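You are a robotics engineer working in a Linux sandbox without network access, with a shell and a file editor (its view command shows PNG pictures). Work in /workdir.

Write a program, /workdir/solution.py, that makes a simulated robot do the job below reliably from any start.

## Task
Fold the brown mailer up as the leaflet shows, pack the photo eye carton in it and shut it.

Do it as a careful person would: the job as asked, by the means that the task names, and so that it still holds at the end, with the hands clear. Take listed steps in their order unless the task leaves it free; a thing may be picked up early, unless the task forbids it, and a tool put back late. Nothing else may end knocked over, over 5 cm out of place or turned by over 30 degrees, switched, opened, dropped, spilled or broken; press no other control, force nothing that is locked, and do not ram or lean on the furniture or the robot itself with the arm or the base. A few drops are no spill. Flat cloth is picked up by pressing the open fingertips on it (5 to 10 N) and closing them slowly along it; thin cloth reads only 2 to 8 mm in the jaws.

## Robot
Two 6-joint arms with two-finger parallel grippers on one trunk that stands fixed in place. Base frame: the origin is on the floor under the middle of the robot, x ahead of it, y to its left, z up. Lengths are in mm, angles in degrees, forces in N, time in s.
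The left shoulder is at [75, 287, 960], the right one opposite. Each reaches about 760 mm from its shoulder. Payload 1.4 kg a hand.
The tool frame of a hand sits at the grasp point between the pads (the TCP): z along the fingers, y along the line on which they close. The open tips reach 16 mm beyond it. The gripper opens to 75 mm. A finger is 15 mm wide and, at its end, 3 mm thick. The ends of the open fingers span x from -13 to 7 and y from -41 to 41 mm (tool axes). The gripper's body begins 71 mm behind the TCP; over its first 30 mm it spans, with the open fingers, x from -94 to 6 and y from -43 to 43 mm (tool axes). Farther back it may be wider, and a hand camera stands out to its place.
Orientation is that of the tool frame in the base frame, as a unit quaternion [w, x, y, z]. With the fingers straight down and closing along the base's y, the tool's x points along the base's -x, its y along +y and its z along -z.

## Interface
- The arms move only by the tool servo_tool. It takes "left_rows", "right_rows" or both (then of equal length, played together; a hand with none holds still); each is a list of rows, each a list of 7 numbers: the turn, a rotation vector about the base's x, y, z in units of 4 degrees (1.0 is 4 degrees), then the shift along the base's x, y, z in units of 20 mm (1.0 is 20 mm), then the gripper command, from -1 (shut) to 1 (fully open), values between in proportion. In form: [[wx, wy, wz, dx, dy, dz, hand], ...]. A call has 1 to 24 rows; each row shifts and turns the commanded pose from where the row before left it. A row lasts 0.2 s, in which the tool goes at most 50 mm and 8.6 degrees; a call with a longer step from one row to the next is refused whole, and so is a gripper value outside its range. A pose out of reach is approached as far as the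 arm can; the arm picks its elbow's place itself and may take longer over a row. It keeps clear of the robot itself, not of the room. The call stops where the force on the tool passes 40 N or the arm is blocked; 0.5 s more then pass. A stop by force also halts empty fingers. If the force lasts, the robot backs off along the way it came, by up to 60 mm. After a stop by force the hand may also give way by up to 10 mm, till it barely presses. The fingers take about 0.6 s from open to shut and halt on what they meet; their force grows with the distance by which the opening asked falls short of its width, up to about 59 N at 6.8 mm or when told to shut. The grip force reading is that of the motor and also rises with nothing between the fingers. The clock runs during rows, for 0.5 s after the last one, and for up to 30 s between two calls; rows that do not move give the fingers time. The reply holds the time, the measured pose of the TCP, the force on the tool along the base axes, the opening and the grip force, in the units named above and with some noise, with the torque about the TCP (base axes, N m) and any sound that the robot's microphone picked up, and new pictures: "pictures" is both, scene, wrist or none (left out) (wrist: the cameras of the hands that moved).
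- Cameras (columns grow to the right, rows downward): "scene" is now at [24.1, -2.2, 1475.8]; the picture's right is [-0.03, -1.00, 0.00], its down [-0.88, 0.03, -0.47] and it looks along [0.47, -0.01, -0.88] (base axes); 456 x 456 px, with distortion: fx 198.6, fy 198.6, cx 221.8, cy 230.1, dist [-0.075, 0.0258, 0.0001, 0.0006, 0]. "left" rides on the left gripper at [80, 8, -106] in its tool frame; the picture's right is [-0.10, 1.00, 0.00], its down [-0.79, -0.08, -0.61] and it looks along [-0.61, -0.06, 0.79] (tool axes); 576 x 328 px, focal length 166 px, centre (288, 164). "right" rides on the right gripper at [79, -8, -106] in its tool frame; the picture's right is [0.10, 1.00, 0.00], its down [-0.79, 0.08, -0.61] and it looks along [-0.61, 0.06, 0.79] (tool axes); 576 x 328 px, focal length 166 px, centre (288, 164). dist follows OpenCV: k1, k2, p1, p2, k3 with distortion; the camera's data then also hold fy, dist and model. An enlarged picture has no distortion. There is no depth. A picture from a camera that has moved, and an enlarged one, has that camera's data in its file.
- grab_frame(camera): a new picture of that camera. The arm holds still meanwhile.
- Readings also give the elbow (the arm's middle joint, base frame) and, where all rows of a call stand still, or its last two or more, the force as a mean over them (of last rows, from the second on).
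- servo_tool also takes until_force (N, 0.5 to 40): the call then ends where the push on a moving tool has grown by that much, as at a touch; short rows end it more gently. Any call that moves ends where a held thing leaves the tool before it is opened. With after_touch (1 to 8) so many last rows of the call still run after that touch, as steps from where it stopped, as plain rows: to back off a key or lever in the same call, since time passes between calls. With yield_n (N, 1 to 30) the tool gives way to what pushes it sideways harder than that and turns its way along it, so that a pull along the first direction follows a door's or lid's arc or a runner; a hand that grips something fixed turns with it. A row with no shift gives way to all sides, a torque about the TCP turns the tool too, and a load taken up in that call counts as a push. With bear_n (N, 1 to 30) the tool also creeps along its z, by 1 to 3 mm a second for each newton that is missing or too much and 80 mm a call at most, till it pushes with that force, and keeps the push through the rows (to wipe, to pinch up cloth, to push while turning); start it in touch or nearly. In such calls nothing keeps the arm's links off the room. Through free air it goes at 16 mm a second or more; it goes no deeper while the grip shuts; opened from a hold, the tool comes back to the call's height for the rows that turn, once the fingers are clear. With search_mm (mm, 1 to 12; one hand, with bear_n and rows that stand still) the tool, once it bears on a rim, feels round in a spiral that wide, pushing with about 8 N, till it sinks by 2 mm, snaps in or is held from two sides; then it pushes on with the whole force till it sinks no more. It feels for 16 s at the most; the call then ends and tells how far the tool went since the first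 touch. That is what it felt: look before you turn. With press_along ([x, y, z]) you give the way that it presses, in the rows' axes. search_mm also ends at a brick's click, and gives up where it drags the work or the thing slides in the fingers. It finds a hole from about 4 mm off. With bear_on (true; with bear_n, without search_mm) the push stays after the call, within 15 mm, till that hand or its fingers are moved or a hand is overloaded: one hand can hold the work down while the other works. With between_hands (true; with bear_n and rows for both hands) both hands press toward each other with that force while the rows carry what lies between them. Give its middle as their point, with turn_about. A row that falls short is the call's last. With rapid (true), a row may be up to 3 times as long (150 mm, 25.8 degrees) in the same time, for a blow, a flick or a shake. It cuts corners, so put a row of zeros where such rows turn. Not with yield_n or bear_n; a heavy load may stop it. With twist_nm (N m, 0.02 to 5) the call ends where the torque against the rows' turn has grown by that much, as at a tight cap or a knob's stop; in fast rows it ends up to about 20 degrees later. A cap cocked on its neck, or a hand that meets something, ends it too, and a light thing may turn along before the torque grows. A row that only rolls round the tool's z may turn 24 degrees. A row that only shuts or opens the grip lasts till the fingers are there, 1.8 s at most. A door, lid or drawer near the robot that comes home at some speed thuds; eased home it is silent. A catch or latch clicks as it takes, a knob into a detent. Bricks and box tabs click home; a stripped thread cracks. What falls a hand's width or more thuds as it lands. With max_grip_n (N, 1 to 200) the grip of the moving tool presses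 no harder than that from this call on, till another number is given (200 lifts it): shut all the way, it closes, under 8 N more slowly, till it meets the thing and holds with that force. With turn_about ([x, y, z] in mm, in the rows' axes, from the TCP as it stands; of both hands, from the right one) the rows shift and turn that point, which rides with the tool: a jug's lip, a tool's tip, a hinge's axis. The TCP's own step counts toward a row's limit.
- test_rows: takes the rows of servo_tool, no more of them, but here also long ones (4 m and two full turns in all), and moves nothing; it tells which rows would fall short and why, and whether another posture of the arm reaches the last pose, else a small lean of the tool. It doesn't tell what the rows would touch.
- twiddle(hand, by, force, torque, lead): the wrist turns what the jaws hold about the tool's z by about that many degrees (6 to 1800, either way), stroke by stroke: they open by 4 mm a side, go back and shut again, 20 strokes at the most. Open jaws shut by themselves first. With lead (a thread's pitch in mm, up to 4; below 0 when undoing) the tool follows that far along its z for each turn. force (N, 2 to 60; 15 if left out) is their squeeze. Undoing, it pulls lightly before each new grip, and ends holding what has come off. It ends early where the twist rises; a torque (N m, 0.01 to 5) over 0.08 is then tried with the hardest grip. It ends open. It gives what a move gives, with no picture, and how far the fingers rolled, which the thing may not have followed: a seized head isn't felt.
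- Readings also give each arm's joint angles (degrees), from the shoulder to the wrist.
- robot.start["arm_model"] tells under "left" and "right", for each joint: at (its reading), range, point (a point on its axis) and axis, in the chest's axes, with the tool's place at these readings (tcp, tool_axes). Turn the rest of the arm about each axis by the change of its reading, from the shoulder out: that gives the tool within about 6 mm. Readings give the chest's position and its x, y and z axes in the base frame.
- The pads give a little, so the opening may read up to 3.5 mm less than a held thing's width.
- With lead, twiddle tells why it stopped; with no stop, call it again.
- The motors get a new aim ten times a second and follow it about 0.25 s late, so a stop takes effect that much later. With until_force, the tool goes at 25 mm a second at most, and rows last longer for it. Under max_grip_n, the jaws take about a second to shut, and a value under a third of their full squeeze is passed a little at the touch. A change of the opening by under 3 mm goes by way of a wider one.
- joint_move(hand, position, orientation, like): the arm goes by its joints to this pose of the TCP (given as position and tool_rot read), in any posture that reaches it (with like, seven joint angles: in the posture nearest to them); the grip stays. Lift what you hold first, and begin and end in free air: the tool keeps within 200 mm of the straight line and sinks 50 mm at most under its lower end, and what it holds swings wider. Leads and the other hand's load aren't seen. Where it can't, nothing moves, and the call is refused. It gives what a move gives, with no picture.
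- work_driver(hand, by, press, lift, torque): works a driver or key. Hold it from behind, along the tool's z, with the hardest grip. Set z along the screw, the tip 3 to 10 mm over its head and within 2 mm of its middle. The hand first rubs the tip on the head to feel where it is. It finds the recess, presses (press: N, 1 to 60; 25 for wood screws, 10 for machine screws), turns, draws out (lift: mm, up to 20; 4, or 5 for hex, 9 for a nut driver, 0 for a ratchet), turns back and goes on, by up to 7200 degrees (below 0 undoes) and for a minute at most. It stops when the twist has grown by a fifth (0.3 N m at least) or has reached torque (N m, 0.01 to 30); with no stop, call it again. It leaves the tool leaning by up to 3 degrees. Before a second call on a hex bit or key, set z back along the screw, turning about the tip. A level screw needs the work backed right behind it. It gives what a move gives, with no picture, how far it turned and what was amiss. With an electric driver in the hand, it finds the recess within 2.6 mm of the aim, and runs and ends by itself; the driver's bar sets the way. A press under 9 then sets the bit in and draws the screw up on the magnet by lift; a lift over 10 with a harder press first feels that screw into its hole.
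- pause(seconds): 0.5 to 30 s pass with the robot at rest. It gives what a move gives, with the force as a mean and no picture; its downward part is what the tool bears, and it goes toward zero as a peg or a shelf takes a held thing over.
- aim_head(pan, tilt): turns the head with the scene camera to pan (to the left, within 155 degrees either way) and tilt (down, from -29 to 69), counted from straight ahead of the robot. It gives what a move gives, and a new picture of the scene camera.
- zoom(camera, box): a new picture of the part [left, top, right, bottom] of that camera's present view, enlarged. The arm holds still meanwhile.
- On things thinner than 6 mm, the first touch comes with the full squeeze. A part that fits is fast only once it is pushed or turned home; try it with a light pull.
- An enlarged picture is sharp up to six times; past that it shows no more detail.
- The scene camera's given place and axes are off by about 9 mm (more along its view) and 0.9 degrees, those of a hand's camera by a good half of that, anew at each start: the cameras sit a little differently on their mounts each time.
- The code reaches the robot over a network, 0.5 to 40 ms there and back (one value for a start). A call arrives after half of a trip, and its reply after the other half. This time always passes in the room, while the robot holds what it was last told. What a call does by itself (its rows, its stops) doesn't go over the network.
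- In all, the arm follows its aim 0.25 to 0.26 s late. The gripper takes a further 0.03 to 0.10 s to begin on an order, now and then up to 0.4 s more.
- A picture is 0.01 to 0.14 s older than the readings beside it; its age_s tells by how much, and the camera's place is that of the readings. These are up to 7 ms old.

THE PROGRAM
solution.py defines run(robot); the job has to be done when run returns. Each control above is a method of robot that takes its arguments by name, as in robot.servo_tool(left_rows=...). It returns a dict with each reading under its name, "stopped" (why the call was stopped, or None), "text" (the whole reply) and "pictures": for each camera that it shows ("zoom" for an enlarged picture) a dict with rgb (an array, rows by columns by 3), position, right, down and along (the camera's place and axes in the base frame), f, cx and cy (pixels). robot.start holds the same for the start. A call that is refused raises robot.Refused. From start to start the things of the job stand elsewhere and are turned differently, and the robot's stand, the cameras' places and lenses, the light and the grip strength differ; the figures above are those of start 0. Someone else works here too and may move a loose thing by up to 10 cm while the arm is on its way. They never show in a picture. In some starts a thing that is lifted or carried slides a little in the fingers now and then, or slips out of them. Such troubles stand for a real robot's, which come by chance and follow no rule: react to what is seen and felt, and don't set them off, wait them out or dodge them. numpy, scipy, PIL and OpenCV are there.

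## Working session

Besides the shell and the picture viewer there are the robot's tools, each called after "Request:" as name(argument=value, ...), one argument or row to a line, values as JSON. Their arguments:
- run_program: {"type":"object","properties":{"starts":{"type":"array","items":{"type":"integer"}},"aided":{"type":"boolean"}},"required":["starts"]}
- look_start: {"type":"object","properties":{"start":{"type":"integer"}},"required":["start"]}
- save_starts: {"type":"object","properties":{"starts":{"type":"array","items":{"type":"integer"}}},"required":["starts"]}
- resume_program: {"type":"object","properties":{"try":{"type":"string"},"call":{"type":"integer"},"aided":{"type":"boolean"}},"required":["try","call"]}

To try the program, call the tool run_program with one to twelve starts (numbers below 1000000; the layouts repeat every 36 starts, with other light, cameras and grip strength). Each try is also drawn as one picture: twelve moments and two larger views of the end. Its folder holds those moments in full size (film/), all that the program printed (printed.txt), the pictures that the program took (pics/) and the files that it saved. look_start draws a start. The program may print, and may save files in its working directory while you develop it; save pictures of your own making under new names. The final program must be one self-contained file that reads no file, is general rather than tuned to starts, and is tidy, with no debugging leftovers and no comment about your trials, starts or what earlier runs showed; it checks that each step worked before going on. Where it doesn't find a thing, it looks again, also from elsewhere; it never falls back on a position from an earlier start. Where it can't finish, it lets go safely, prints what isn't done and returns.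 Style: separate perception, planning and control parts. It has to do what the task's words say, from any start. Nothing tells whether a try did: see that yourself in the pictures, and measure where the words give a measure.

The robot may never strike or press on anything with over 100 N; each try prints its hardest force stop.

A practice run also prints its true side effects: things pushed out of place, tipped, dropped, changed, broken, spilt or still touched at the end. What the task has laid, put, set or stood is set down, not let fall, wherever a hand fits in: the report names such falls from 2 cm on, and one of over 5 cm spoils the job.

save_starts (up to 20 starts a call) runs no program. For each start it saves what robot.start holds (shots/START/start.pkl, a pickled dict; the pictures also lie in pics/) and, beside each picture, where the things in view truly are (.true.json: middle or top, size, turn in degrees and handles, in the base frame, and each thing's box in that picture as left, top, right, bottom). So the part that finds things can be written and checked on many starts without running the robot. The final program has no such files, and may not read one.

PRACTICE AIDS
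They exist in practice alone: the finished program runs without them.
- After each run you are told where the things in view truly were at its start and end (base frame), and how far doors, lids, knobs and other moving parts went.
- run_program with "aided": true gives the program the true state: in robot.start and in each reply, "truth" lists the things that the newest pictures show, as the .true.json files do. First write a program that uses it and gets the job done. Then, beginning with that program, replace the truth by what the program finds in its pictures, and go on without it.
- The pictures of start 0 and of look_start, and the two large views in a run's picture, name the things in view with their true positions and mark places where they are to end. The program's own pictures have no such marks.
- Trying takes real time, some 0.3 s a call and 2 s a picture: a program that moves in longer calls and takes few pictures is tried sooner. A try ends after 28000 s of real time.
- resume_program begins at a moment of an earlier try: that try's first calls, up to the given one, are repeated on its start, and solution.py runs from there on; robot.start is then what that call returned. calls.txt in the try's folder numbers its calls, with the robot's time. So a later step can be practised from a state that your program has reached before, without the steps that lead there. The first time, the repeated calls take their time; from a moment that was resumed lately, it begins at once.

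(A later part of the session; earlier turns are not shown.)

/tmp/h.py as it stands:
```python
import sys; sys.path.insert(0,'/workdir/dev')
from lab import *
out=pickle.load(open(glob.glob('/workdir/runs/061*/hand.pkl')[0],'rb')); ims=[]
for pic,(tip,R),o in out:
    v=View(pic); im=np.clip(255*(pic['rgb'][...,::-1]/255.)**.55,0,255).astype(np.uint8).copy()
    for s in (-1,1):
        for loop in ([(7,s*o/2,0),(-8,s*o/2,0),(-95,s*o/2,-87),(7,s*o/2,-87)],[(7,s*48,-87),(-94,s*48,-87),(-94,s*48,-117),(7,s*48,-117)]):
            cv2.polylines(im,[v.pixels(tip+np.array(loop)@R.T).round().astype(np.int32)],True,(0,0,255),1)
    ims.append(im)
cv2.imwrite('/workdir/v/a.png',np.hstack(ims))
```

```bash
cd /workdir; cat src/e_strokes.py
```

```text
# ---------------------------------------------------------------------- planning: the strokes
# Strokes are written in the mailer's frame as for the right hand. The left hand plays them
# mirrored, so that x points to each hand's own side. A lean is the tool's tilt toward x, its
# tilt toward y and the heading of its own x.

Goal = namedtuple('Goal', 'tip rot opening force')
FULL_GRIP = 200
Stroke = namedtuple('Stroke', 'paths speed spin settle track squeeze', defaults=(20, 6, None, None, FULL_GRIP))
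Grip = namedtuple('Grip', 'x y slant side')   # a pinch on the front wall
SCOOP_GRIP = Grip(62, -82, 15, -1)
HOLD_GRIP = {'left': Grip(48, -82, 36, 1), 'right': Grip(62, -82, 36, 1)}
LID_HINGE = vec(12, 55.3, 54.4)
TUCK_SLANT = 33


def stroke(hand, *goals, **manner):
    return Stroke({hand: goals}, **manner)


def load(force=(0, 0, 0), moment=(0, 0, 0), arm=(0, 0, 0)):
    return np.r_[force, moment + np.cross(arm, force)].astype(float)


def leaning(toward_x, toward_y, heading):
    back = unit(vec(sin(toward_x) / cos(toward_x), sin(toward_y) / cos(toward_y), 1))
    tilt = turn(unit(np.cross(EZ, back)), np.degrees(np.arccos(min(back[2], 1))))
    return tilt @ axes(-EZ, vec(cos(heading), sin(heading), 0))


def at(tip, lean, opening=0, force=(0, 0, 0)):
    return Goal(vec(*tip), leaning(*lean), opening, load(force))


def on_panel(name, angles, spot):
    rot, shift = panel_poses(angles)[name]
    return shift + rot @ vec(*spot)


def pinch(name, angles, spot, slant, side, opening=0):
    """The fingers on both faces of a panel, slanting away from its outward direction."""
    rot, shift = panel_poses(angles)[name]
    outward = vec(*PANELS[name].outward, 0)
    along = np.cross(EZ, outward)
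    back, across = outward * cos(slant) + along * sin(slant), along * cos(slant) - outward * sin(slant)
    return Goal(shift + rot @ vec(*spot, 0), rot @ axes(-back, across * side), opening, NO_FORCE)


def moved(goal, *shift):
    return goal._replace(tip=goal.tip + vec(*shift))


def drawn_back(goal, distance):
    return goal._replace(tip=goal.tip - goal.rot[:, 2] * distance)


def partway(start, end, share):
    return Goal(start.tip + (end.tip - start.tip) * share, blend(start.rot, end.rot, share),
                start.opening + (end.opening - start.opening) * share, start.force + (end.force - start.force) * share)


def swung(goal, rot, pivot):
    return goal._replace(tip=pivot + rot @ (goal.tip - pivot), rot=rot @ goal.rot)


def mirror(goal):
    flip = vec(-1, 1, 1)
    return Goal(flip * goal.tip, flip[:, None] * goal.rot * vec(1, -1, 1), goal.opening, goal.force * np.r_[flip, -flip])


def to_world(goal, place, hand):
    goal = goal if hand == 'right' else mirror(goal)
    return Goal(place.world(goal.tip), place.rot @ goal.rot, goal.opening, (goal.force.reshape(2, 3) @ place.rot.T).ravel())


def to_own(goal, place, hand):
    goal = Goal(place.local(goal.tip), place.rot.T @ goal.rot, goal.opening, (goal.force.reshape(2, 3) @ place.rot).ravel())
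    return goal if hand == 'right' else mirror(goal)


def placed(strokes, place):
    for item in strokes:
        yield item._replace(paths={hand: [to_world(goal, place, hand) for goal in goals]
                                   for hand, goals in item.paths.items()})


def hand_gap(goal, points):
    """About how far each point is from the fingers, the gripper's body and the camera."""
    x, y, z = ((points - goal.tip) @ goal.rot).T
    depth, aside = -z, np.abs(y) - goal.opening / 2
    finger = np.max([-depth, depth - 90, x - 7, 0.71 * (-x - 8 - depth), -aside, 0.95 * (aside - 3 - 0.32 * depth)], 0)
    body = np.max([85 - depth, depth - 190, x - 7, -x - 94, np.abs(y) - 48], 0)
    camera = np.max([np.abs(depth - 130) - 18, -x, x - 100, np.abs(y) - 22], 0)
    return np.min([finger, body, camera], 0)


def hold_down(hand, spot, lean, force=18, height=80):
    yield stroke(hand, at((*spot, height), lean), at((*spot, 14), lean), speed=25, settle=2)
    yield stroke(hand, at((*spot, 2), lean), speed=6)
    yield stroke(hand, at((*spot, 2), lean, 0, (0, 0, -force)))


def let_up(hand, spot, lean):
    yield stroke(hand, at((*spot, 2), lean), at((*spot, 12), lean))


def front_grip(grip, angle, down=0, opening=0, back=0):
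    goal = pinch('front', {'front': angle}, (grip.x, grip.y - back), grip.slant, grip.side, opening)
    return goal._replace(force=load((0, 0, -down)))


def take_front(hand, grip, angle):
    yield stroke(hand, front_grip(grip, angle, 0, 40, 60), front_grip(grip, angle, 0, 40, 40), settle=2)
    yield stroke(hand, front_grip(grip, angle, 0, 40), speed=10)
    yield stroke(hand, front_grip(grip, angle))


def leave_front(hand, grip, angle=90):
    yield stroke(hand, front_grip(grip, angle), front_grip(grip, angle, 0, 24))
    above = front_grip(grip, angle, 0, 24, 45)
    yield stroke(hand, above, moved(above, 30, 0, 20))


def carry(hand, hold, route):
    """Slide the mailer by its front wall; these strokes are in the base frame."""
    yield stroke(hand, *[to_world(moved(hold, 0, 0, 4), place, hand) for place in route], speed=8, spin=3)
    yield stroke(hand, to_world(hold._replace(force=load(-6 * EZ)), route[-1], hand), speed=3)


SCOOP_HOLD = (30, -30), (22, 8, 0)
PITCH_HOLD = (40, 86), (27, 25, 25)
FLOOR_HOLD = (38, 15), (28, -7, 0)


def scoop_front(grip=SCOOP_GRIP, tilt=35):
    """Put a finger under the front wall where it overhangs the table, raise it and pinch it."""
    down, inward = vec(0, sin(tilt), -cos(tilt)), vec(0, cos(tilt), sin(tilt))

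    def under(angle, depth, opening, force=0.0, gap=0):
        rim = on_panel('front', {'front': angle}, (grip.x, -109.3 - gap, -HALF))
        return Goal(rim + down * depth + inward * opening / 2, front_grip(grip, 90 - tilt).rot, opening,
                    load(force * (inward + 0.3 * vec(0, sin(angle), cos(angle)))))

    yield from hold_down('left', *SCOOP_HOLD)
    yield stroke('right', under(0, -60, 75, gap=12), under(0, -10, 75, gap=12), speed=35, settle=1.5)
    yield stroke('right', under(0, 18, 75, gap=10), under(0, 18, 75), speed=6)
    rise = [under(*row) for row in ((6, 18, 75, 1.3), (12, 18, 75, 2.5), (20, 19, 75, 3), (28, 20, 70, 3),
                                    (36, 22, 60, 3), (45, 25, 45, 3), (53, 30, 24, 3.5))]
    yield stroke('right', *rise, speed=5)
    yield stroke('right', front_grip(grip, 55, 0, 10, -3)._replace(force=0.6 * rise[-1].force),
                 *[front_grip(grip, 55, back=-3)] * 3)
    yield from let_up('left', *SCOOP_HOLD)
    yield stroke('left', at((40, 0, 60), SCOOP_HOLD[1]), at((130, 70, 90), (30, 10, 10)), speed=25)


def pitch_floor(grip, top=88):
    """Break the back crease: the left hand holds the back wall flat while the right stands the floor up."""
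    def pitched(front, pitch, down=0.0, peak=0):
        rot, pivot = turn(EX, -pitch), vec(0, 56.5, HALF)
        goal = swung(front_grip(grip, front), rot, pivot)
        moment, hinge = crease_moment('front', front, 55), pivot + rot @ vec(62, -113, 0)
        lift = (crease_moment('back', pitch, peak) - moment + 14 * cos(pitch)) / 113
        return goal._replace(force=load(rot @ vec(0, down, lift), -moment * EX, hinge - goal.tip))

    yield from hold_down('left', *PITCH_HOLD, height=50)
    yield stroke('right', *[pitched(55 - 0.8 * p, p, 1.5) for p in (5, 15, 30, 45, 60, 75, top)], speed=10)
    yield stroke('right', pitched(0, 70, 1, top), pitched(20, 46, 1, top), speed=15)
    yield from let_up('left', *PITCH_HOLD)
    yield stroke('left', at((150, 90, 100), (35, 10, 25)), speed=25)
    yield stroke('right', *[pitched(*row)._replace(force=NO_FORCE) for row in ((30, 35), (43, 20), (55, 5))],
                 front_grip(grip, 62, 2), front_grip(grip, 70, 5), speed=12)


BACK_ROWS = np.array([row for row in np.vstack([RIM[:, :3], GRID]) if hangs_on(NAMES[int(row[0])], 'back')])
WALL_LEANS = {'back': ((18, 22, -35), (5, 2, -30)), 'front': ((20, -20, -40), (22, -10, -25))}


def clear_of_back(goal, angle, way):
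    """The goal, shifted along a way till the hand just clears the back wall and the lid."""
    points = card_points({'back': angle}, BACK_ROWS, -HALF)
    for _ in range(90):
        if hand_gap(goal, points).min() >= -0.3:
            break
        goal = moved(goal, *way)
    return goal


def behind_back(angle, radius, lean, moment):
    push = moment / radius * vec(0, -sin(angle) - 0.35 * cos(angle), cos(angle) - 0.35 * sin(angle))
    goal = at(on_panel('back', {'back': angle}, (68, 56.5 + radius, -4.5)), lean, 0, push)
    return clear_of_back(goal, angle, (0, sin(angle), -cos(angle)))


def against_holder(grip, rows):
    """The left hand goes through goals while the right, on the front wall, takes up their push."""
    holds = []
    for goal, angle in rows:
        hold, push = front_grip(grip, angle, 6), mirror(goal)
        holds.append(hold._replace(force=hold.force - load(push.force[:3] * LEVEL, arm=(push.tip - hold.tip) * LEVEL)))
    return Stroke({'left': [goal for goal, _ in rows], 'right': holds}, speed=10)


def push_back_over(grip, start):
    """Reach under the lid and push the back wall up and over the floor."""
    def under(angle, depth, toward_y, force=0.5):
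        tip = 74, 46 + 154 * cos(angle), HALF + 154 * sin(angle) - depth
        return clear_of_back(at(tip, (36, toward_y, -85), 0, (0, -force, 0)), angle, EY)

    start = np.clip(start, 22, 68)
    entry = moved(under(start, 40, -4, 0), 0, 20, 0)
    way = [moved(entry, 100, -60, 105), moved(entry, 75, -10, 70), moved(entry, 45, 0, 20), entry]
    yield Stroke({'left': way, 'right': [front_grip(grip, 92, 6)]})
    rows = [(start, 40, -4)] + [row for row in ((42, 38, -2), (55, 36, 0), (68, 36, 8)) if row[0] > start + 3]
    yield against_holder(grip, [(under(*row), 92) for row in rows])
    for rows in (((76, 95, (35, 26, -70), 80, 92), (82, 66, (33, 38, -50), 110, 92), (95, 52, (32, 42, -35), 150, 88)),
                 ((108, 48, (28, 38, -35), 170, 75), (120, 47, (24, 32, -35), 170, 60), (134, 47, (18, 22, -35), 185, 52))):
        yield against_holder(grip, [(behind_back(*row[:4]), row[4]) for row in rows])


def crush_wall(hand, wall, tip, presses, meanwhile=()):
    """Press a wall that lies over the floor nearly flat, so that it will spring back to upright."""
    way, (first, second) = PANELS[wall].outward[1], WALL_LEANS[wall]
    arm = tip[1] * way - 56.5, tip[2] - HALF
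    radius = np.hypot(*arm)

    def press(angle, force, lean=second, inward=0.2):
        spot = tip[0], way * (56.5 + radius * cos(angle)), HALF + radius * sin(angle)
        return at(spot, lean, 0, (0, -way * force * inward, -force))

    yield stroke(hand, press(bearing(arm) + 4, 8, first, 0.15), speed=5)
    yield from meanwhile
    yield stroke(hand, press(138, 12, first), press(141, 14), speed=5, spin=3)
    yield stroke(hand, *[press(*row) for row in presses], speed=5)
    yield stroke(hand, press(143, 8, inward=0.1), press(138, 7, first, 0.1), speed=5, spin=3)


def crush_back(grip, tip):
    """The right hand makes room while the back wall is crushed, and holds again as it comes up."""
    def away(grip):
        off = front_grip(grip, 48, 0, 30, 34)
        return front_grip(grip, 48, 0, 30, -2), off, moved(off, 110, 25, 20)

    yield stroke('right', against_holder(grip, [(behind_back(134, 47, (18, 22, -35), 185), 48)]).paths['right'][0])
    yield from crush_wall('left', 'back', tip, [(147, 20), (160, 32), (160, 32)], [stroke('right', *away(grip))])
    grip = SCOOP_GRIP
    yield stroke('right', *away(grip)[::-1], speed=15)
    yield stroke('right', front_grip(grip, 48))
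    yield stroke('right', front_grip(grip, 48, 6))
    rows = ((130, 47, (18, 22, -35), 90, 48), (118, 48, (24, 26, -40), 60, 55), (104, 50, (28, 28, -55), 30, 70),
            (90, 56, (33, 22, -72), 0, 85), (76, 60, (36, 22, -80), 0, 92))
    yield against_holder(grip, [(behind_back(*row[:4]), row[4]) for row in rows])
    yield stroke('left', at((160, 95, 80), (30, 15, -80)), at((150, 5, 125), (20, 0, -70)))


def before_front(angle, force=0.0, radius=46, gap=5):
    tip = on_panel('front', {'front': angle}, (80, -56.5 - radius, -gap))
    return at(tip, WALL_LEANS['front'][0], 0, (0, force * sin(angle), force * cos(angle)))


def push_front_over(grip):
    yield stroke('right', front_grip(grip, 100, 6), spin=5)
    yield stroke('right', front_grip(grip, 60, 4))
    yield stroke('left', at((100, 12, 100), FLOOR_HOLD[1]))
    yield from hold_down('left', *FLOOR_HOLD, force=30, height=65)
    yield stroke('right', front_grip(grip, 58), front_grip(grip, 58, 0, 20), front_grip(grip, 58, 0, 20, 45))
    yield stroke('right', before_front(58, 0, 85, 25), before_front(58, 0, 45, 20), speed=15, settle=1.5)
    yield stroke('right', before_front(75, 1), before_front(100, 2.2), speed=6)
    yield stroke('right', before_front(120, 3.4), before_front(133, 4, gap=3), speed=6)


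def crush_front(tip):
    yield from crush_wall('right', 'front', tip, [(146, 18)])
    yield stroke('right', before_front(120, 1), before_front(100), before_front(88, gap=12),
                 before_front(88, 0, 80, 12), speed=8)
    yield from let_up('left', *FLOOR_HOLD)
    yield stroke('left', at((60, 0, 75), FLOOR_HOLD[1]), at((150, 0, 90), FLOOR_HOLD[1]))


BEHIND, BEFORE, BESIDE = (42, 0, -80), (27, 8, 10), (38, 0, 0)


def fold_ears(hand, front_ear=-10, height=25):
    """Bend each ear in with a fingertip, then push both far in with the open fingers."""
    def ear(way, angle, lean, radius=42, gap=9):
        return at((90 + radius * cos(angle) + gap * sin(angle),
                   way * (56.5 - radius * sin(angle) + gap * cos(angle)), height), lean)

    def both(x, opening, force=0.0):
        return at((x, 0, height), BESIDE, opening, (-force, 0, 0.2 * force))

    yield stroke(hand, at((175, 50, 70), BEHIND), at((170, 105, 40), BEHIND), at((133, 105, height), BEHIND),
                 speed=25, settle=2.5)
    yield stroke(hand, *[ear(1, a, BEHIND, r) for a, r in ((0, 44), (30, 42), (60, 40), (85, 38))], speed=8)
    start = min(front_ear, -5) - 18
    first = ear(-1, start, BEFORE, 48, 11)
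    yield stroke(hand, at((150, 0, height + 15), BEHIND), at((150, -45, 64), BEFORE), moved(first, 8, 0, 36), first)
    sweep = (start / 2, 45, 7), (0, 44, 6), (30, 42, 7), (60, 40, 9), (85, 38, 11)
    yield stroke(hand, *[ear(-1, a, BEFORE, r, gap) for a, r, gap in sweep], speed=8)
    yield stroke(hand, both(155, 0), both(155, 75), settle=2)
    yield stroke(hand, both(125, 75, 1.5), both(103, 62, 4.5), speed=7)
    yield stroke(hand, both(85, 68, 4), both(66, 75, 2.5), speed=7)
    yield stroke(hand, both(100, 66), both(135, 66), speed=10)
    yield stroke(hand, at((255, 30, 110), (30, 10, -90)), speed=25)


def roll_box(holder, grip, top=52):
    """Break the crease of the far side wall by rolling the box onto it."""
    pivot = vec(-93, 0, HALF)

    def rolled(angle):
        goal = swung(front_grip(grip, 90), turn(EY, -angle), pivot)
        return goal._replace(force=load(-EZ, -110 * EY, pivot - goal.tip))

    yield stroke(holder, *[rolled(top * s) for s in (0.1, 0.25, 0.5, 0.75, 1)], speed=10)
    yield stroke(holder, *[rolled(top * s) for s in (0.75, 0.5, 0.25)], front_grip(grip, 90, 2),
                 front_grip(grip, 87, 8), speed=12)


def raise_side(hand):
    def behind(angle, lean, y=8, radius=94):
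        return at((93 + radius * cos(angle) + 5 * sin(angle), y, HALF + radius * sin(angle) - 5 * cos(angle)), lean)

    under = 45, 10, -98
    yield stroke(hand, at((228, 8, 80), under), at((218, 8, 15), under), settle=2.5)
    yield stroke(hand, at((186, 8, 20), under), at((180, 8, 40), under), speed=10)
    yield stroke(hand, behind(38, under, radius=90), behind(55, (43, 8, -98)), behind(75, (35, 2, -96)),
                 behind(90, (22, -5, -95), 0), speed=10)


def by_finger(tip, lean, opening=75, finger=-1):
    """The goal at which one of the open fingers has its tip here."""
    goal = at(tip, lean, opening)
    return moved(goal, *(finger * goal.rot[:, 1] * opening / 2))


def stand_lid_up(hand):
    """One finger keeps the side wall up while the other pulls the lid forward, which lowers the back ear."""
    def way(*rows):
        return [by_finger((x, y, 95), lean, opening) for x, y, lean, opening in rows]

    yield stroke(hand, *way((97, 30, (26, 0, -90), 20), (98, 40, (32, 0, -60), 75), (100, 40, (36, 0, -30), 75),
                            (101, 36, (38, 0, -5), 75)), speed=15)
    yield stroke(hand, *way((101, -32, (38, 0, -5), 75)), speed=10)
    yield stroke(hand, *way((101, 18, (38, 0, -5), 75), (100, 15, (36, 0, -30), 75), (100, -15, (36, -5, -40), 75),
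                            (98, -15, (30, -10, -75), 30), (97, -16, (22, -14, -92), 0)), speed=15)


def astride(x, z, opening, down=0.0, inward=0.0, tilt=0, y=-6):
    """The fingers on both sides of a side wall, the inner one at x."""
    return at((x + opening / 2, y, z), (tilt, -17, -90), opening, (-inward, 0, -down))


def bend_side_in(hand):
    """Push the inner wall over the ears, and get astride it."""
    def over(angle, lean):
        return at((93 - 36 * sin(angle) + 5 * cos(angle), -16, 54.5 + 36 * cos(angle) + 5 * sin(angle)), lean)

    yield stroke(hand, over(25, (15, -15, -92)), over(50, (8, -17, -90)), over(70, (0, -17, -90)), speed=8)
    yield stroke(hand, astride(56, 68, 42, 2, 2, y=-12), astride(47, 58, 50, 2, y=-10), speed=6)


def regain_side(hand):
    """Raise a side wall that has sprung open again, and get astride it."""
    def outside(angle, tilt, opening=60):
        return by_finger(on_panel('right outer', {'right outer': angle}, (131, -12, -4)), (tilt, -17, -90), opening, 1)

    start = outside(48, 45)
    yield stroke(hand, moved(start, 70, 0, 70), moved(start, 25, 0, 0), speed=25, settle=2)
    yield stroke(hand, start, outside(72, 42), outside(90, 35), outside(90, 15, 55), speed=7)


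def roll_side_in(hand):
    """Push the inner wall down while the outer finger keeps the outer wall up."""
    yield stroke(hand, astride(48, 42, 49, 2, y=-8), astride(56, 28, 41, 1.5, tilt=-2), speed=5)
    yield stroke(hand, astride(65, 20, 33, 1, tilt=-4), speed=4)


def squeeze_side(hand, height):
    """Pinch the foot of the double wall while rising, so that its tabs ride over the floor to their slots."""
    rows = (72, 1, 26), (79, 2, 19), (85.5, 3, 12), (86.5, 3, 8), (86.5, 3, 8)
    yield stroke(hand, *[astride(x, height + rise, opening, -1, tilt=-5) for x, rise, opening in rows], speed=2)


def rub_side_down(hand, height):
    """Push down with a light pinch: as the fingers slip, they draw the tabs into the slots."""
    yield stroke(hand, *[astride(86.5, height - sink, 8, force, tilt=-4)._replace(opening=0)
                         for sink, force in ((0, 0), (0, 0), (2, 12), (8, 20), (8, 20))], squeeze=8)
    yield stroke(hand, astride(86.5, 10, 8, 2, tilt=-4)._replace(opening=0), astride(78, 12, 19, 1, tilt=-4), squeeze=8)


def leave_side(hand):
    yield stroke(hand, astride(72, 20, 35), astride(72, 90, 35), at((200, -10, 125), (20, -10, -85), 35))


def press_side_top(hand, force=14):
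    yield stroke(hand, at((200, -10, 125), (20, -10, -85)), astride(85.5, 90, 0), astride(85.5, 68, 0), settle=1)
    yield stroke(hand, astride(85.5, 57, 0), speed=4)
    yield stroke(hand, astride(85.5, 56, 0, force, 2))
    yield stroke(hand, astride(85.5, 57, 0), astride(85.5, 90, 0), at((200, -10, 125), (20, -10, -85)), speed=15)


WALL_HOLD = {'left': at((89, 15, 57), (33, -5, -90)), 'right': at((84, 16, 60), (30, -14, 0))}


def hold_wall(hand, force=24):
    """Hold the tray down by the top of a side wall."""
    hold = WALL_HOLD[hand]
    yield stroke(hand, moved(hold, 90, -30, 70), moved(hold, 45, -20, 50), moved(hold, 0, 0, 10), settle=1)
    yield stroke(hand, hold, speed=4)
    yield stroke(hand, hold._replace(force=load((-0.12 * force, 0, -force))))


def leave_wall(hand):
    hold = WALL_HOLD[hand]
    yield stroke(hand, hold, moved(hold, 0, 0, 13), speed=8)
    yield stroke(hand, moved(hold, 45, -20, 50), moved(hold, 90, -30, 70))


def bend_wing(hand, lid, top=95):
    """Pinch the wing and turn it forward."""
    axis = -panel_poses(lid)['lid'][0][:, 1] * crease_length('right wing')

    def held(angle, opening=0, back=0, moment=0.0):
        goal = pinch('right wing', {**lid, 'right wing': angle}, (109.4, 178), 45, -1, opening)
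        return drawn_back(goal, back)._replace(force=load(moment=axis * moment))

    yield stroke(hand, moved(held(0, 50, 30), 45, 0, 0), held(0, 50, 30), speed=25, settle=2)
    yield stroke(hand, held(0, 50), speed=10)
    yield stroke(hand, held(0))
    yield stroke(hand, held(15, moment=1), held(30, moment=0.6),
                 *[held(a, moment=0.45) for a in np.linspace(30, top, 8)[1:]], speed=5, spin=4)
    rest = 0.58 * top
    yield stroke(hand, *[held(a) for a in np.linspace(top, rest, 4)[1:]])
    yield stroke(hand, held(rest, 16), held(rest, 16, 45), speed=12)


def crush_wing(hand, lid, rest=47):
    """Straddle lid and wing and squeeze them flat, so that the wing will spring back to square."""
    rot = panel_poses(lid)['lid'][0]

    def around(angle, force=0.0, radius=35, out=0, gap=16, width=None):
        opening = (width or radius * sin(angle)) + gap
        goal = pinch('lid', lid, (92.4 + radius * cos(angle) + out, 178), -45, -1, opening)
        return Goal(goal.tip + rot[:, 2] * (opening / 2 - gap), goal.rot, opening,
                    load(rot @ vec(-sin(angle), 0, cos(angle)) * 0.65 * force))

    start = min(rest - 10, 70)
    yield stroke(hand, moved(around(start, out=22), 0, 0, 12), around(start, out=22), settle=2)
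    yield stroke(hand, around(start), around((start + 90) / 2, 1.5, 33), around(90, 2.5, 32), speed=6)
    yield stroke(hand, around(115, 3, 33, gap=14), around(135, 3, 36, gap=9), speed=6)
    yield stroke(hand, around(150, 1, 36, gap=4), *[around(180, 0, 30, gap=1.5, width=6)._replace(opening=3)] * 2, speed=4)
    yield stroke(hand, around(150, gap=6), around(130, gap=10), around(110), around(90), around(70), speed=6)
    yield stroke(hand, around(70, out=35), speed=15)


def bend_flap(hand, lid, start=0, tool=68, back=-52, fore=10):
    """Pinch the flap, turn it forward, and swing the lid back beneath it to fold it further."""
    def held(tilt, turned, opening=0, out=0, moment=0.0, pull=0.0):
        angles = {'back': lid['back'], 'lid': tilt + 90 - lid['back'], 'flap': turned - tilt}
        goal = drawn_back(pinch('flap', angles, (12, 245.7), -38, -1, opening), out)
        return goal._replace(force=load((0, pull * cos(tilt), pull * sin(tilt)), 154 * moment * EX))

    tilt = lid['back'] + lid['lid'] - 90
    first = tilt + start
    yield stroke(hand, moved(held(tilt, first, 56, 10), 110, 0, 0), held(tilt, first, 56, 10), settle=2)
    yield stroke(hand, held(tilt, first, 56), speed=10)
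    yield stroke(hand, held(tilt, first))
    turns = [held(tilt, t, moment=1 if t < 20 else 0.5) for t in (15, 30, 43, 55, tool) if t > first or t == tool]
    yield stroke(hand, *turns, speed=5, spin=4)
    yield stroke(hand, held(tilt - 14, tool, moment=0.5, pull=2),
                 *[held(t, tool, moment=0.6, pull=1.5) for t in np.linspace(-28, back, 3)], speed=6)
    yield stroke(hand, *[held(t, tool, moment=0.3) for t in np.linspace(back, fore, 6)[1:]], speed=8)
    yield stroke(hand, held(0, 60))
    yield stroke(hand, held(0, 60, 20), held(0, 60, 20, 45), speed=12)


def over_lid(rear, tilt, opening, force=(0, 0, 0)):
    """The open hand across lid and flap, with its rear finger on this spot of the lid."""
    rot = turn(EX, tilt)
    return Goal(rear + rot @ vec(0, -opening / 2, 7 * sin(TUCK_SLANT)),
                rot @ axes(-vec(sin(TUCK_SLANT), 0, cos(TUCK_SLANT)), EX), opening, load(force))


def lower_lid(hand, start, flap):
    """Bring the lid down with the rear finger and curl the flap under it with the front one."""
    def lid_frame(tilt, back=91):
        rot, shift = panel_poses({'back': back, 'lid': tilt + 90 - back})['lid']
        return rot, shift + rot @ vec(LID_HINGE[0], 218.7, 0)

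    def pushing(tilt, hand_tilt=0, force=0.0, back=91):
        rot, crease = lid_frame(tilt, back)
        return over_lid(crease + rot @ vec(0, -33, -HALF), hand_tilt, 75, rot[:, 2] * force)

    def curling(tilt, angle, rear, radius, inward):
        rot, crease = lid_frame(tilt)
        rear = crease + rot @ vec(0, -rear, -HALF)
        span = rear - crease - rot @ turn(EX, angle) @ vec(0, radius, -HALF)
        return over_lid(rear, bearing(span[1:]), np.linalg.norm(span), (0, inward, -0.8))

    first = pushing(np.clip(start, 0, 45), back=85)
    yield stroke(hand, moved(first, 0, 10, 50), moved(first, 0, 8, 0), settle=1.5)
    rows = (10, 0, 0.3), (20, 0, 0.5), (35, 0, 0.8), (47, -2, 1), (58, -5, 1)
    for row in rows:
        if row[0] > min(start, 45):
            yield stroke(hand, pushing(*row), track=7 if row[0] < 40 else 5)
    yield stroke(hand, curling(58, min(flap, 70), 33, 37, 0), curling(58, 75, 34, 36, 0.3), curling(59, 92, 35, 35, 0.8),
                 curling(60, 110, 36, 35, 1), track=4)


def lid_hold(goal):
    """For a hand across the lid: the lid's tilt, the rear finger's radius and the hand's tilt."""
    hand_tilt = bearing(-goal.rot[1:, 1])
    arm = goal.tip - over_lid(LID_HINGE, hand_tilt, goal.opening).tip
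    return bearing((arm[2], -arm[1])) + 1.2, np.hypot(*arm[1:]), hand_tilt


def on_lid(tilt, radius, hand_tilt, opening, force):
    return over_lid(LID_HINGE + radius * vec(0, -sin(tilt - 1.2), cos(tilt - 1.2)), hand_tilt, opening,
                    force * vec(0, -cos(tilt), -sin(tilt)))


def enter_flap(hand, now, end=71):
    tilt, radius, hand_tilt = lid_hold(now)
    yield stroke(hand, *[on_lid(tilt + (end - tilt) * s, radius, hand_tilt + (end - tilt) * s, now.opening, 1.2)
                         for s in (0.5, 1)], track=3)


def press_lid(hand, now):
    tilt, radius, hand_tilt = lid_hold(now)
    yield stroke(hand, on_lid(tilt + 1, radius, hand_tilt - 8, now.opening + 8, 1.3),
                 on_lid(tilt + 3, radius, hand_tilt - 20, now.opening + 22, 1.5), on_lid(tilt + 7, radius, 2, 68, 1.5),
                 on_lid(86, radius, 0, 68, 2), on_lid(93, radius, 0, 68, 3), track=4)
    shut = on_lid(90, radius, 0, 68, 0)
    yield stroke(hand, shut, moved(shut, 0, 0, 20), speed=4)
    yield stroke(hand, moved(shut, 40, 0, 80), moved(shut, 170, 0, 90))


def raised(goal, height, opening=None):
    return moved(goal, 0, 0, height)._replace(opening=goal.opening if opening is None else opening)


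def grip_carton(grip, width, via):
    """Pick the carton up and carry it low over the table; these strokes are in the base frame."""
    yield stroke('right', raised(grip, 35), settle=2)
    yield stroke('right', grip, speed=8)
    yield stroke('right', *[raised(grip, 0, width - 6)] * 2)
    yield stroke('right', raised(grip, 35, width - 6), raised(via, 0, width - 6), speed=15)


def way_into_tray(drop):
    """From beside the tray, well in front of the lid, to above the carton's place in it."""
    return [moved(drop, 165, -25, 70), moved(drop, 0, -25, 70), raised(drop, 62)]


def lower_carton(way, drop, width):
    yield stroke('right', *[raised(goal, 0, width - 6) for goal in (*way, raised(drop, 55))], speed=15, settle=2.5)
    yield stroke('right', raised(drop, 14, width - 6), speed=10)
    yield stroke('right', raised(drop, 0, width - 6)._replace(force=load(-4 * EZ)), speed=4)


def leave_carton(drop, way=()):
    yield stroke('right', raised(drop, 1))
    yield stroke('right', raised(drop, 62), *way, speed=15)
```

```bash
cd /workdir; cat src/g_ctl.py; cat dev/h.py
```

```text
# ----------------------------------------------------------------------------------- control

class Hands:
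    """Moves the fingertips along true paths in spite of soft, sticky joints."""

    def __init__(self, robot):
        self.robot, self.reply, self.clicks = robot, robot.start, 0
        self.arms, self.command, self.goal, self.bias = {}, {}, {}, {}
        self.squeeze = dict.fromkeys(HANDS, FULL_GRIP)
        for hand in HANDS:
            points = robot.start['arm_model'][hand]['point']
            self.arms[hand] = Arm(hand, vec(*points[0][:2], points[1][2]) + robot.start['chest position'])
            self.restart(hand, self.opening(hand))

    def restart(self, hand, opening):
        """Take the present pose as the command, as the robot does at the start and after a stop."""
        self.command[hand] = *self.read_pose(hand), opening
        self.goal[hand] = Goal(*self.pose(hand), opening, NO_FORCE)
        self.bias[hand] = np.zeros(6)

    def read_pose(self, hand):
        w, x, y, z = self.reply[hand + '_tool_rot']
        rot = Rotation.from_quat([x, y, z, w]).as_matrix()
        return self.reply[hand + '_position'] + rot @ TIP, rot

    def joints(self, hand):
        """The joint readings, refined by the finer reading of the tip's place."""
        arm, q = self.arms[hand], np.delete(self.reply[hand + '_joint angles'], 2)
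        levers = np.radians(arm.levers(q))
        return q + levers @ np.linalg.solve(levers.T @ levers + 4 * np.eye(3), self.read_pose(hand)[0] - arm.forward(q)[0])

    def lead(self, hand):
        return self.arms[hand].inverse(*self.command[hand][:2])[0] - self.joints(hand)

    def pose(self, hand):
        return self.arms[hand].true_pose(self.joints(hand), self.lead(hand))

    def tip(self, hand):
        return self.pose(hand)[0]

    def opening(self, hand):
        return self.reply[hand + '_opening']

    def send(self, steps, squeeze=FULL_GRIP):
        """Play lists of (joint command, opening), one list for each hand and all of one length."""
        aims = [{hand: (*self.arms[hand].forward(np.clip(q, Arm.LOW + 0.5, Arm.HIGH - 0.5)), opening)
                 for hand, (q, opening) in zip(steps, step)} for step in zip(*steps.values())]
        while aims:
            aims = self.subdivide(aims)
            batch, aims = aims[:24], aims[24:]
            last, rows = dict(self.command), {hand + '_rows': [] for hand in batch[0]}
            for aim in batch:
                for hand in batch[0]:
                    rows[hand + '_rows'].append(self.row(last[hand], aim.get(hand, last[hand])))
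                last.update(aim)
            limit = {'max_grip_n': squeeze} if any(self.squeeze[hand] != squeeze for hand in steps) else {}
            self.squeeze.update(dict.fromkeys(batch[0] if limit else (), squeeze))
            self.reply = self.robot.servo_tool(**rows, **limit, pictures='none')
            self.command = last
            self.clicks += self.reply['text'].count('click')
            slip = re.search(r'row (\d+).*left the tool', self.reply['stopped'] or '')
            if slip:
                # The stop has dropped both commands, so take them up again where they were.
                done = int(slip.group(1)) - 1
                aims = [{**last, **batch[done]}] + batch[done + 1:] + aims
                self.command = {hand: (*self.read_pose(hand), aims[0][hand][2]) for hand in HANDS}
            elif self.reply['stopped'] or 'would meet' in self.reply['text']:
                for hand in HANDS:
                    self.restart(hand, self.command[hand][2])
                raise Failure('the arm was stopped: ' + (self.reply['stopped'] or 'it came too near to the robot'))

    def subdivide(self, aims):
        """The same way in steps that are short enough for a row."""
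        last, way = dict(self.command), []
        for aim in aims:
            count = max(self.pieces(last[hand], end, 44.01, 8.01) for hand, end in aim.items())
            for s in np.arange(1, count + 1) / count:
                way.append({hand: (last[hand][0] + (tip - last[hand][0]) * s, blend(last[hand][1], rot, s),
                                   last[hand][2] + (opening - last[hand][2]) * s)
                            for hand, (tip, rot, opening) in aim.items()})
            last.update(aim)
        return way

    @staticmethod
    def pieces(start, end, length, angle):
        return int(np.ceil(max(np.linalg.norm(end[0] - start[0]) / length,
                               np.linalg.norm(to_rotvec(end[1] @ start[1].T)) / angle, 1)))

    @staticmethod
    def row(start, end):
        shift = end[0] - end[1] @ TIP - start[0] + start[1] @ TIP
        return [*map(float, to_rotvec(end[1] @ start[1].T) / 4), *map(float, shift / 20),
                float(np.clip(end[2] / 37.5 - 1, -1, 1))]

    def follow(self, paths, speed=20, spin=6, squeeze=FULL_GRIP, bias=0.0):
        """Run through lists of goals; the command leads each joint by its friction and its load."""
        steps = {hand: [] for hand in paths}
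        last = {hand: self.arms[hand].readings(*self.pose(hand))[0] for hand in paths}
        for index in range(max(map(len, paths.values()))):
            ends = {hand: path[min(index, len(path) - 1)] for hand, path in paths.items()}
            count = max(max(self.pieces(self.goal[hand], end, speed, spin),
                            int(np.linalg.norm((end.force - self.goal[hand].force)[:3]) / 4))
                        for hand, end in ends.items())
            for hand, end in ends.items():
                arm = self.arms[hand]
                end = end._replace(force=arm.bearable(arm.readings(end.tip, end.rot)[0], end.force))
                for share in np.arange(1, count + 1) / count:
                    goal = partway(self.goal[hand], end, share)
                    q, _ = arm.readings(goal.tip, goal.rot)
                    lead = (arm.friction(q, goal.force) + Arm.PLAY) * np.tanh((q - last[hand]) / 0.12)
                    steps[hand].append((q + lead + arm.give(q, goal.force) + bias, goal.opening))
                    last[hand] = q
                self.goal[hand], self.bias[hand] = end, bias + np.zeros(6)
        self.send(steps, squeeze)

    def track(self, hand, goals, step, reach=28):
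        """Go through goals in short steps, leading the command by what the card has held back so far."""
        arm = self.arms[hand]
        for end in goals:
            start = self.goal[hand]
            count = max(self.pieces(start, end, step, step), int(abs(end.opening - start.opening) / 6))
            for share in np.arange(1, count + 1) / count:
                goal = partway(start, end, share)
                self.follow({hand: [goal]}, bias=self.bias[hand])
                q = arm.readings(goal.tip, goal.rot)[0]
                bias = self.bias[hand] + 0.7 * (q - arm.readings(*self.pose(hand))[0])
                self.bias[hand] = bias * min(1, reach / np.linalg.norm(np.radians(bias) @ arm.levers(q)),
                                             0.25 * reach / np.abs(bias).max())

    def anchor(self, hand):
        """Take the tip's present place as its goal; gives the pose that it truly has."""
        tip, rot = self.pose(hand)
        self.goal[hand], self.bias[hand] = self.goal[hand]._replace(tip=tip), np.zeros(6)
        return self.goal[hand]._replace(rot=rot)

    def settle(self, hand, tolerance, tries=4):
        """In free air, work off the error that the joints' friction has left."""
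        arm, goal = self.arms[hand], self.goal[hand]
        for _ in range(tries):
            tip, rot = self.pose(hand)
            if np.linalg.norm(goal.tip - tip) < tolerance:
                break
            q = self.joints(hand)
            missing = arm.readings(goal.tip, goal.rot)[0] - arm.readings(tip, rot)[0]
            lead, way, friction = self.lead(hand), np.sign(missing), arm.friction(q)
            start = np.where(lead * way > 0.6 * friction, np.minimum(lead * way, 1.5 * friction), 0.85 * friction)
            self.send({hand: [(q + np.where(np.abs(missing) > 0.08, missing + way * start, 0.5 * lead), goal.opening)]})

    def play(self, strokes):
        """Carry out strokes that are given in the base frame."""
        for item in strokes:
            hand, goals = next(iter(item.paths.items()))
            if item.track:
                self.track(hand, goals, item.track)
            else:
                self.follow(item.paths, item.speed, item.spin, item.squeeze)
            if item.settle:
                self.settle(hand, item.settle)

    def hover(self, paths, *heights):
        self.follow({hand: [raised(goals[0], height)._replace(force=NO_FORCE) for height in heights]
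                     for hand, goals in paths.items()}, speed=35, spin=8)

    def drag(self, paths):
        """Press down at the start of each path, slide along it, make up for the lag and lift off."""
        self.follow({hand: [goals[0]._replace(force=share * goals[0].force * np.r_[EZ, 0, 0, 0]) for share in (0, 1)]
                     for hand, goals in paths.items()}, speed=8)
        self.follow(paths, speed=8, spin=3)
        for _ in range(2):
            self.follow({hand: [moved(self.goal[hand], *(goals[-1].tip - self.tip(hand)) * LEVEL)]
                         for hand, goals in paths.items()}, speed=5)
        rests = {hand: self.anchor(hand)._replace(force=NO_FORCE) for hand in paths}
        self.follow({hand: [rest, raised(rest, 15), raised(rest, 80)] for hand, rest in rests.items()})

    def park(self, *hands):
        paths = {hand: [PARK[hand]] for hand in hands if np.linalg.norm(self.goal[hand].tip - PARK[hand].tip) > 1}
        if paths:
            self.follow(paths, speed=35, spin=8)

    def back_off(self, hand):
        """Let go of whatever the hand holds or presses, and draw it back along its fingers."""
        now = Goal(*self.pose(hand), self.command[hand][2], NO_FORCE)
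        if np.linalg.norm(now.tip - PARK[hand].tip) > 30:
            loose = now._replace(opening=min(self.opening(hand) + 14, 75) if self.opening(hand) > 1 else 0)
            away = drawn_back(loose, np.clip((TABLE + 100 - now.tip[2]) / max(-now.rot[2, 2], 0.5), 35, 110))
            self.follow({hand: [now, loose, loose, away]}, speed=12)


class Eyes:
    """Takes the pictures, and corrects the poses that their cameras report."""

    def __init__(self, robot, hands):
        self.robot, self.hands = robot, hands
        self.whole, self.correction = View(robot.start['pictures']['scene']), np.zeros(6)

    def aim(self, pan, tilt):
        self.whole = View(self.robot.aim_head(pan=pan, tilt=tilt)['pictures']['scene'])

    def learn(self, change):
        self.correction = self.correction + (change.reshape(2, 3) @ self.whole.rot).ravel()

    def scene(self, points, margin):
        """An enlarged picture of the scene camera that holds these points."""
        pixels, size = self.whole.pixels(points), vec(*self.whole.light.shape[::-1])
        margin *= self.whole.focal[0] / self.whole.depth(points.mean(0))
        half = min(np.ptp(pixels, axis=0).max() / 2 + margin, size.min() / 2)
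        middle = np.clip((pixels.min(0) + pixels.max(0)) / 2, half, size - half)
        box = [int(v) for v in (*(middle - half), *(middle + half))]
        view = View(self.robot.zoom(camera='scene', box=box)['pictures']['zoom'])
        view.nudge((self.correction.reshape(2, 3) @ self.whole.rot.T).ravel())
        for hand, arm in self.hands.arms.items():
            centres, radii = arm.spheres(self.hands.joints(hand) + arm.errors[:6])
            view.hide(centres[:14] + arm.errors[12:15], radii[:14])
        return view

    def wrist(self, hand):
        """A picture of the hand's camera, and the camera's nominal pose on the tool."""
        view, hands = View(self.robot.grab_frame(camera=hand)['pictures'][hand]), self.hands
        tip, rot = hands.read_pose(hand)
        mount = (view.position - tip) @ rot, rot.T @ view.rot
        view.position, view.rot = hands.arms[hand].camera_pose(hands.joints(hand), hands.lead(hand), mount)
        return view, mount
"""dev harness: logs estimates against the truth, saves looks and states"""
import sys,pickle,glob,os,time,builtins,traceback
sys.path.insert(0,'/workdir/dev')
import sol
from sol import *
np.set_printoptions(precision=1,suppress=True,linewidth=220)
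_f=[]
def print(*a,**k):
    if not _f: _f.append(open('log.txt','w') if os.getcwd()!='/workdir' else sys.stdout)
    builtins.print(*a,**k,file=_f[0],flush=True)
sol.print=print
TN={'left outer wall':'left outer','left wall top':'left top','left inner wall':'left inner','right outer wall':'right outer','right wall top':'right top','right inner wall':'right inner','front wall':'front','back wall':'back','lid':'lid','tuck flap':'flap','left lid wing':'left wing','right lid wing':'right wing','left front ear':'left front ear','right front ear':'right front ear','left back ear':'left back ear','right back ear':'right back ear'}
AB=dict(zip(TN.values(),'Lo Lt Li Ro Rt Ri F B lid flap Lw Rw LF RF LB RB'.split()))
def truth(r): return {t['name']:t for t in r.get('truth',[])}
def tangles(r):
    T=truth(r); return {a:T['brown mailer '+k]['now'] for k,a in TN.items() if 'brown mailer '+k in T}
def tplace(r):
    T=truth(r); m=T.get('brown mailer')
    if m is None: return None
    A=[(0,0)];B=[m['centre'][:2]]
    for k,v in(('left outer wall',(-93,0)),('right outer wall',(93,0)),('front wall',(0,-56.5)),('back wall',(0,56.5))):
        t=T.get('brown mailer '+k)
        if t: A.append(v);B.append(t['pivot'][:2])
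    A=np.array(A,float);B=np.array(B,float); a=A-A.mean(0);b=B-B.mean(0)
    y=np.radians(m['yaw']); s=(a[:,0]*b[:,1]-a[:,1]*b[:,0]).sum()+4000*np.sin(y); c=(a*b).sum()+4000*np.cos(y)
    yaw=np.degrees(np.arctan2(s,c)); return Place(*(B.mean(0)-turn(EZ,yaw)[:2,:2]@A.mean(0)),yaw)
def extra(r): return [l for l in r['text'].split('\n') if not l.startswith(('left_','right_','chest','head','time','left joints','right joints','stops so far'))]
class S: zoom=None; job=None; gauge=None; n=0; last=None; view=None; share=[]; t0=time.time(); verbose=(); peek=(); step=''; stop=None; keep=True; angles={}
class Rob:
    def __init__(s,robot): s._r=robot; s.start=robot.start; s.Refused=robot.Refused
    def __getattr__(s,k):
        f=getattr(s._r,k)
        def g(**a):
            r=f(**a); S.n+=1; S.last=r; S.angles.update(tangles(r))
            if k=='servo_tool':
                e=extra(r)
                if r['stopped'] or e: print(f'   #{S.n} !',*[x[:90] for x in e or [r['stopped']]])
            return r
        return g
def gauged(P):
    if P is None or S.gauge is None: return P
    a,b=S.gauge; return Place(*b.world(a.local(P.origin))[:2],P.yaw-a.yaw+b.yaw)
_blank=Job.find_blank
def find_blank(s):
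    r=_blank(s)
    if r and tplace(S.last): S.gauge=(tplace(S.last),s.mailer.place)
    return r
Job.find_blank=find_blank
_fit=sol.measure_mailer
def fit(view,*a):
    r=_fit(view,*a); S.share.append(r[1])
    if len(S.share)==1: S.view=view; S.zoom0=S.zoom
    return r
sol.measure_mailer=fit
_scene=Eyes.scene
def scene(s,*a,**k):
    v=_scene(s,*a,**k); S.zoom=S.last; return v
Eyes.scene=scene
_look=Job.look
def look(s,expected=None,doubtful=(),search=False,**k):
    S.share=[]; start=s.mailer
    try: _look(s,expected,doubtful,search,**k)
    finally:
        P=gauged(tplace(S.last)); A=tangles(S.last); m=s.mailer; t=''
        if P: t=f'err{P.local(m.place.origin)[:2]}{wrap(m.place.yaw-P.yaw):.1f} mv{start.place.local(P.origin)[:2].round()}{wrap(P.yaw-start.place.yaw):.0f} '
        names=[n for n in NAMES[1:] if n in doubtful or n in (expected or ()) and not n.endswith(('top','inner')) or (n in A and abs(A[n]-m.angle(n))>(14 if 'ear' in n or n.endswith(('top','inner')) else 6))]
        t+=' '.join(f"{AB[n]}{m.angle(n):.0f}/{A[n]:.0f}" if n in A else f"{AB[n]}{m.angle(n):.0f}/?" for n in names)
        print(f'#{S.n} look',sys._getframe(1).f_code.co_name,' '.join(f'{x:.2f}' for x in S.share),t)
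        if S.keep and S.view is not None:
            v=S.view; pic=S.zoom0['pictures']['zoom']
            pickle.dump(dict(n=S.n,pic={**pic,'rgb':cv2.imencode('.png',pic['rgb'])[1]},position=v.position,rot=v.rot,hidden=np.packbits(v.hidden),start=(start.place.values(),start.angles),expected=expected,doubtful=doubtful,search=search,true=(P and P.values(),A),est=(m.place.values(),m.angles),step=S.step,who=sys._getframe(1).f_code.co_name),open('looks.pkl','ab'))
Job.look=look
def peek(tag=''):
    j=S.job; r=S.last
    try: j.eyes.scene(j.mailer.bent({'back':60}).points(),10)
    except Exception as e: print('peek failed',e)
    A=tangles(S.last); P=gauged(tplace(S.last)); M=j.mailer.place; T=truth(S.last)
    w=[T['brown mailer '+k]['centre'] for k in ('tuck flap','lid','right lid wing','left lid wing') if 'brown mailer '+k in T]
    if 'back' not in A and w and P: c=tplace(S.last).local(w[0]); A['back']=bearing((c[1]-56.5,c[2]-1.5))
    return ' '.join(f'{AB[k]}={v:.0f}' for k,v in A.items() if abs(v)>1.5 and (not S.only or AB[k] in S.only))+(f' dM{M.local(P.origin)[:2]}{wrap(P.yaw-M.yaw):.0f}' if P else '')
S.only=(); S.fine=False
_play=Hands.play
def play(s,strokes):
    if S.fine and S.step in S.peek: strokes=[it._replace(paths={h:[g]}) for it in strokes for h,gs in it.paths.items() for g in gs]
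    for it in strokes:
        _play(s,[it])
        if S.step in S.verbose or S.step in S.peek:
            h=next(iter(it.paths)); M=S.job.mailer.place; p,R=s.pose(h); g=s.goal[h]; f=vec(SIGN[h],1,1); n=S.n
            print(f' #{n}',h[0],M.local(p)*f,'e',(p-g.tip)@M.rot*f,f'{np.linalg.norm(to_rotvec(R@g.rot.T)):.0f}d o{s.opening(h):.1f} g{s.reply[h+"_grasp_force"]:.0f}',peek() if S.step in S.peek and not it.settle else '')
Hands.play=play
def save(j):
    r=j.hands.robot; j.hands.robot=j.eyes.robot=None
    try: pickle.dump((j,S.gauge,S.angles),open(f'state{S.n}.pkl','wb'))
    finally: j.hands.robot=j.eyes.robot=r
_attempt=Job.attempt
class Halt(Exception): pass
def attempt(s,text,step,*a,**k):
    S.step=step+''.join('_'+x[0] for x in a)
    if S.step==S.stop: raise Halt
    save(s); print(f'== #{S.n} {S.step} t{time.time()-S.t0:.0f}')
    if S.tries: k['tries']=S.tries
    return _attempt(s,text,step,*a,**k)
S.tries=None
Job.attempt=attempt
_places=Planner.places
def places(s,start,cartons):
    r=_places(s,start,cartons); print('places',f'd{s.edge.offset:.0f}',len(cartons),*[f'{n[:2]}({p.origin[0]:.0f},{p.origin[1]:.0f},{p.yaw:.0f})' for n,p in r[0].items()],f'{r[1]:.1f}'); return r
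Planner.places=places
_carton=sol.find_carton
def carton(view,mask,floor=0.0):
    c,miss=_carton(view,mask,floor); T=truth(S.last).get('photo eye carton')
    if mask is view.yellow:
        t=''
        if c and T:
            P=gauged(Place(*T['centre'][:2],T['yaw'])); t=f"err{P.local(c.place.origin)[:2]}{wrap(c.place.yaw-P.yaw,180):.0f} z{T['centre'][2]-730:.0f} tilt{T['tilt']}"
        print(f'#{S.n} carton',sys._getframe(1).f_code.co_name,c and c.place.values().round(),c and c.size[2],f'{miss:.1f}',t)
    return c,miss
sol.find_carton=carton
_transfer=Planner.transfer
def transfer(s,c,m):
    r=_transfer(s,c,m); print('transfer',f'{r[2]:.1f} back',-r[1].rot[:,2]@m.place.rot,'x',r[1].rot[:,0]@m.place.rot); return r
Planner.transfer=transfer
def go(robot,run=None,n=0,**k):
    for a,b in k.items(): setattr(S,a,b)
    rob=Rob(robot); S.n=n; S.last=robot.start
    if run:
        j,S.gauge,S.angles=pickle.load(open(glob.glob(f'/workdir/runs/{run}*/state{n}.pkl')[0],'rb')); j.hands.robot=j.eyes.robot=rob
        j.hands.__dict__.setdefault('squeeze',dict.fromkeys(HANDS,200))
        if j.planner: j.planner.stages=Planner(j.planner.arms,None,None,None).stages
    else: j=Job(rob)
    S.job=j
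    if 'prep' in k: k['prep'](j)
    try:
        j.work(); print('DONE',' '.join(f'{AB[k]}={v:.0f}' for k,v in S.angles.items()))
    except Halt: save(j); print(f'== #{S.n} halted')
    except Failure as f: save(j); print('GAVE UP',f,' '.join(f'{AB[k]}={v:.0f}' for k,v in S.angles.items()))
    except Exception: print(traceback.format_exc()[-900:])
    print(f'calls {S.n} real {time.time()-S.t0:.0f}s cpu {time.process_time():.0f}s sim {j.hands.reply["time"]:.0f}s')
```

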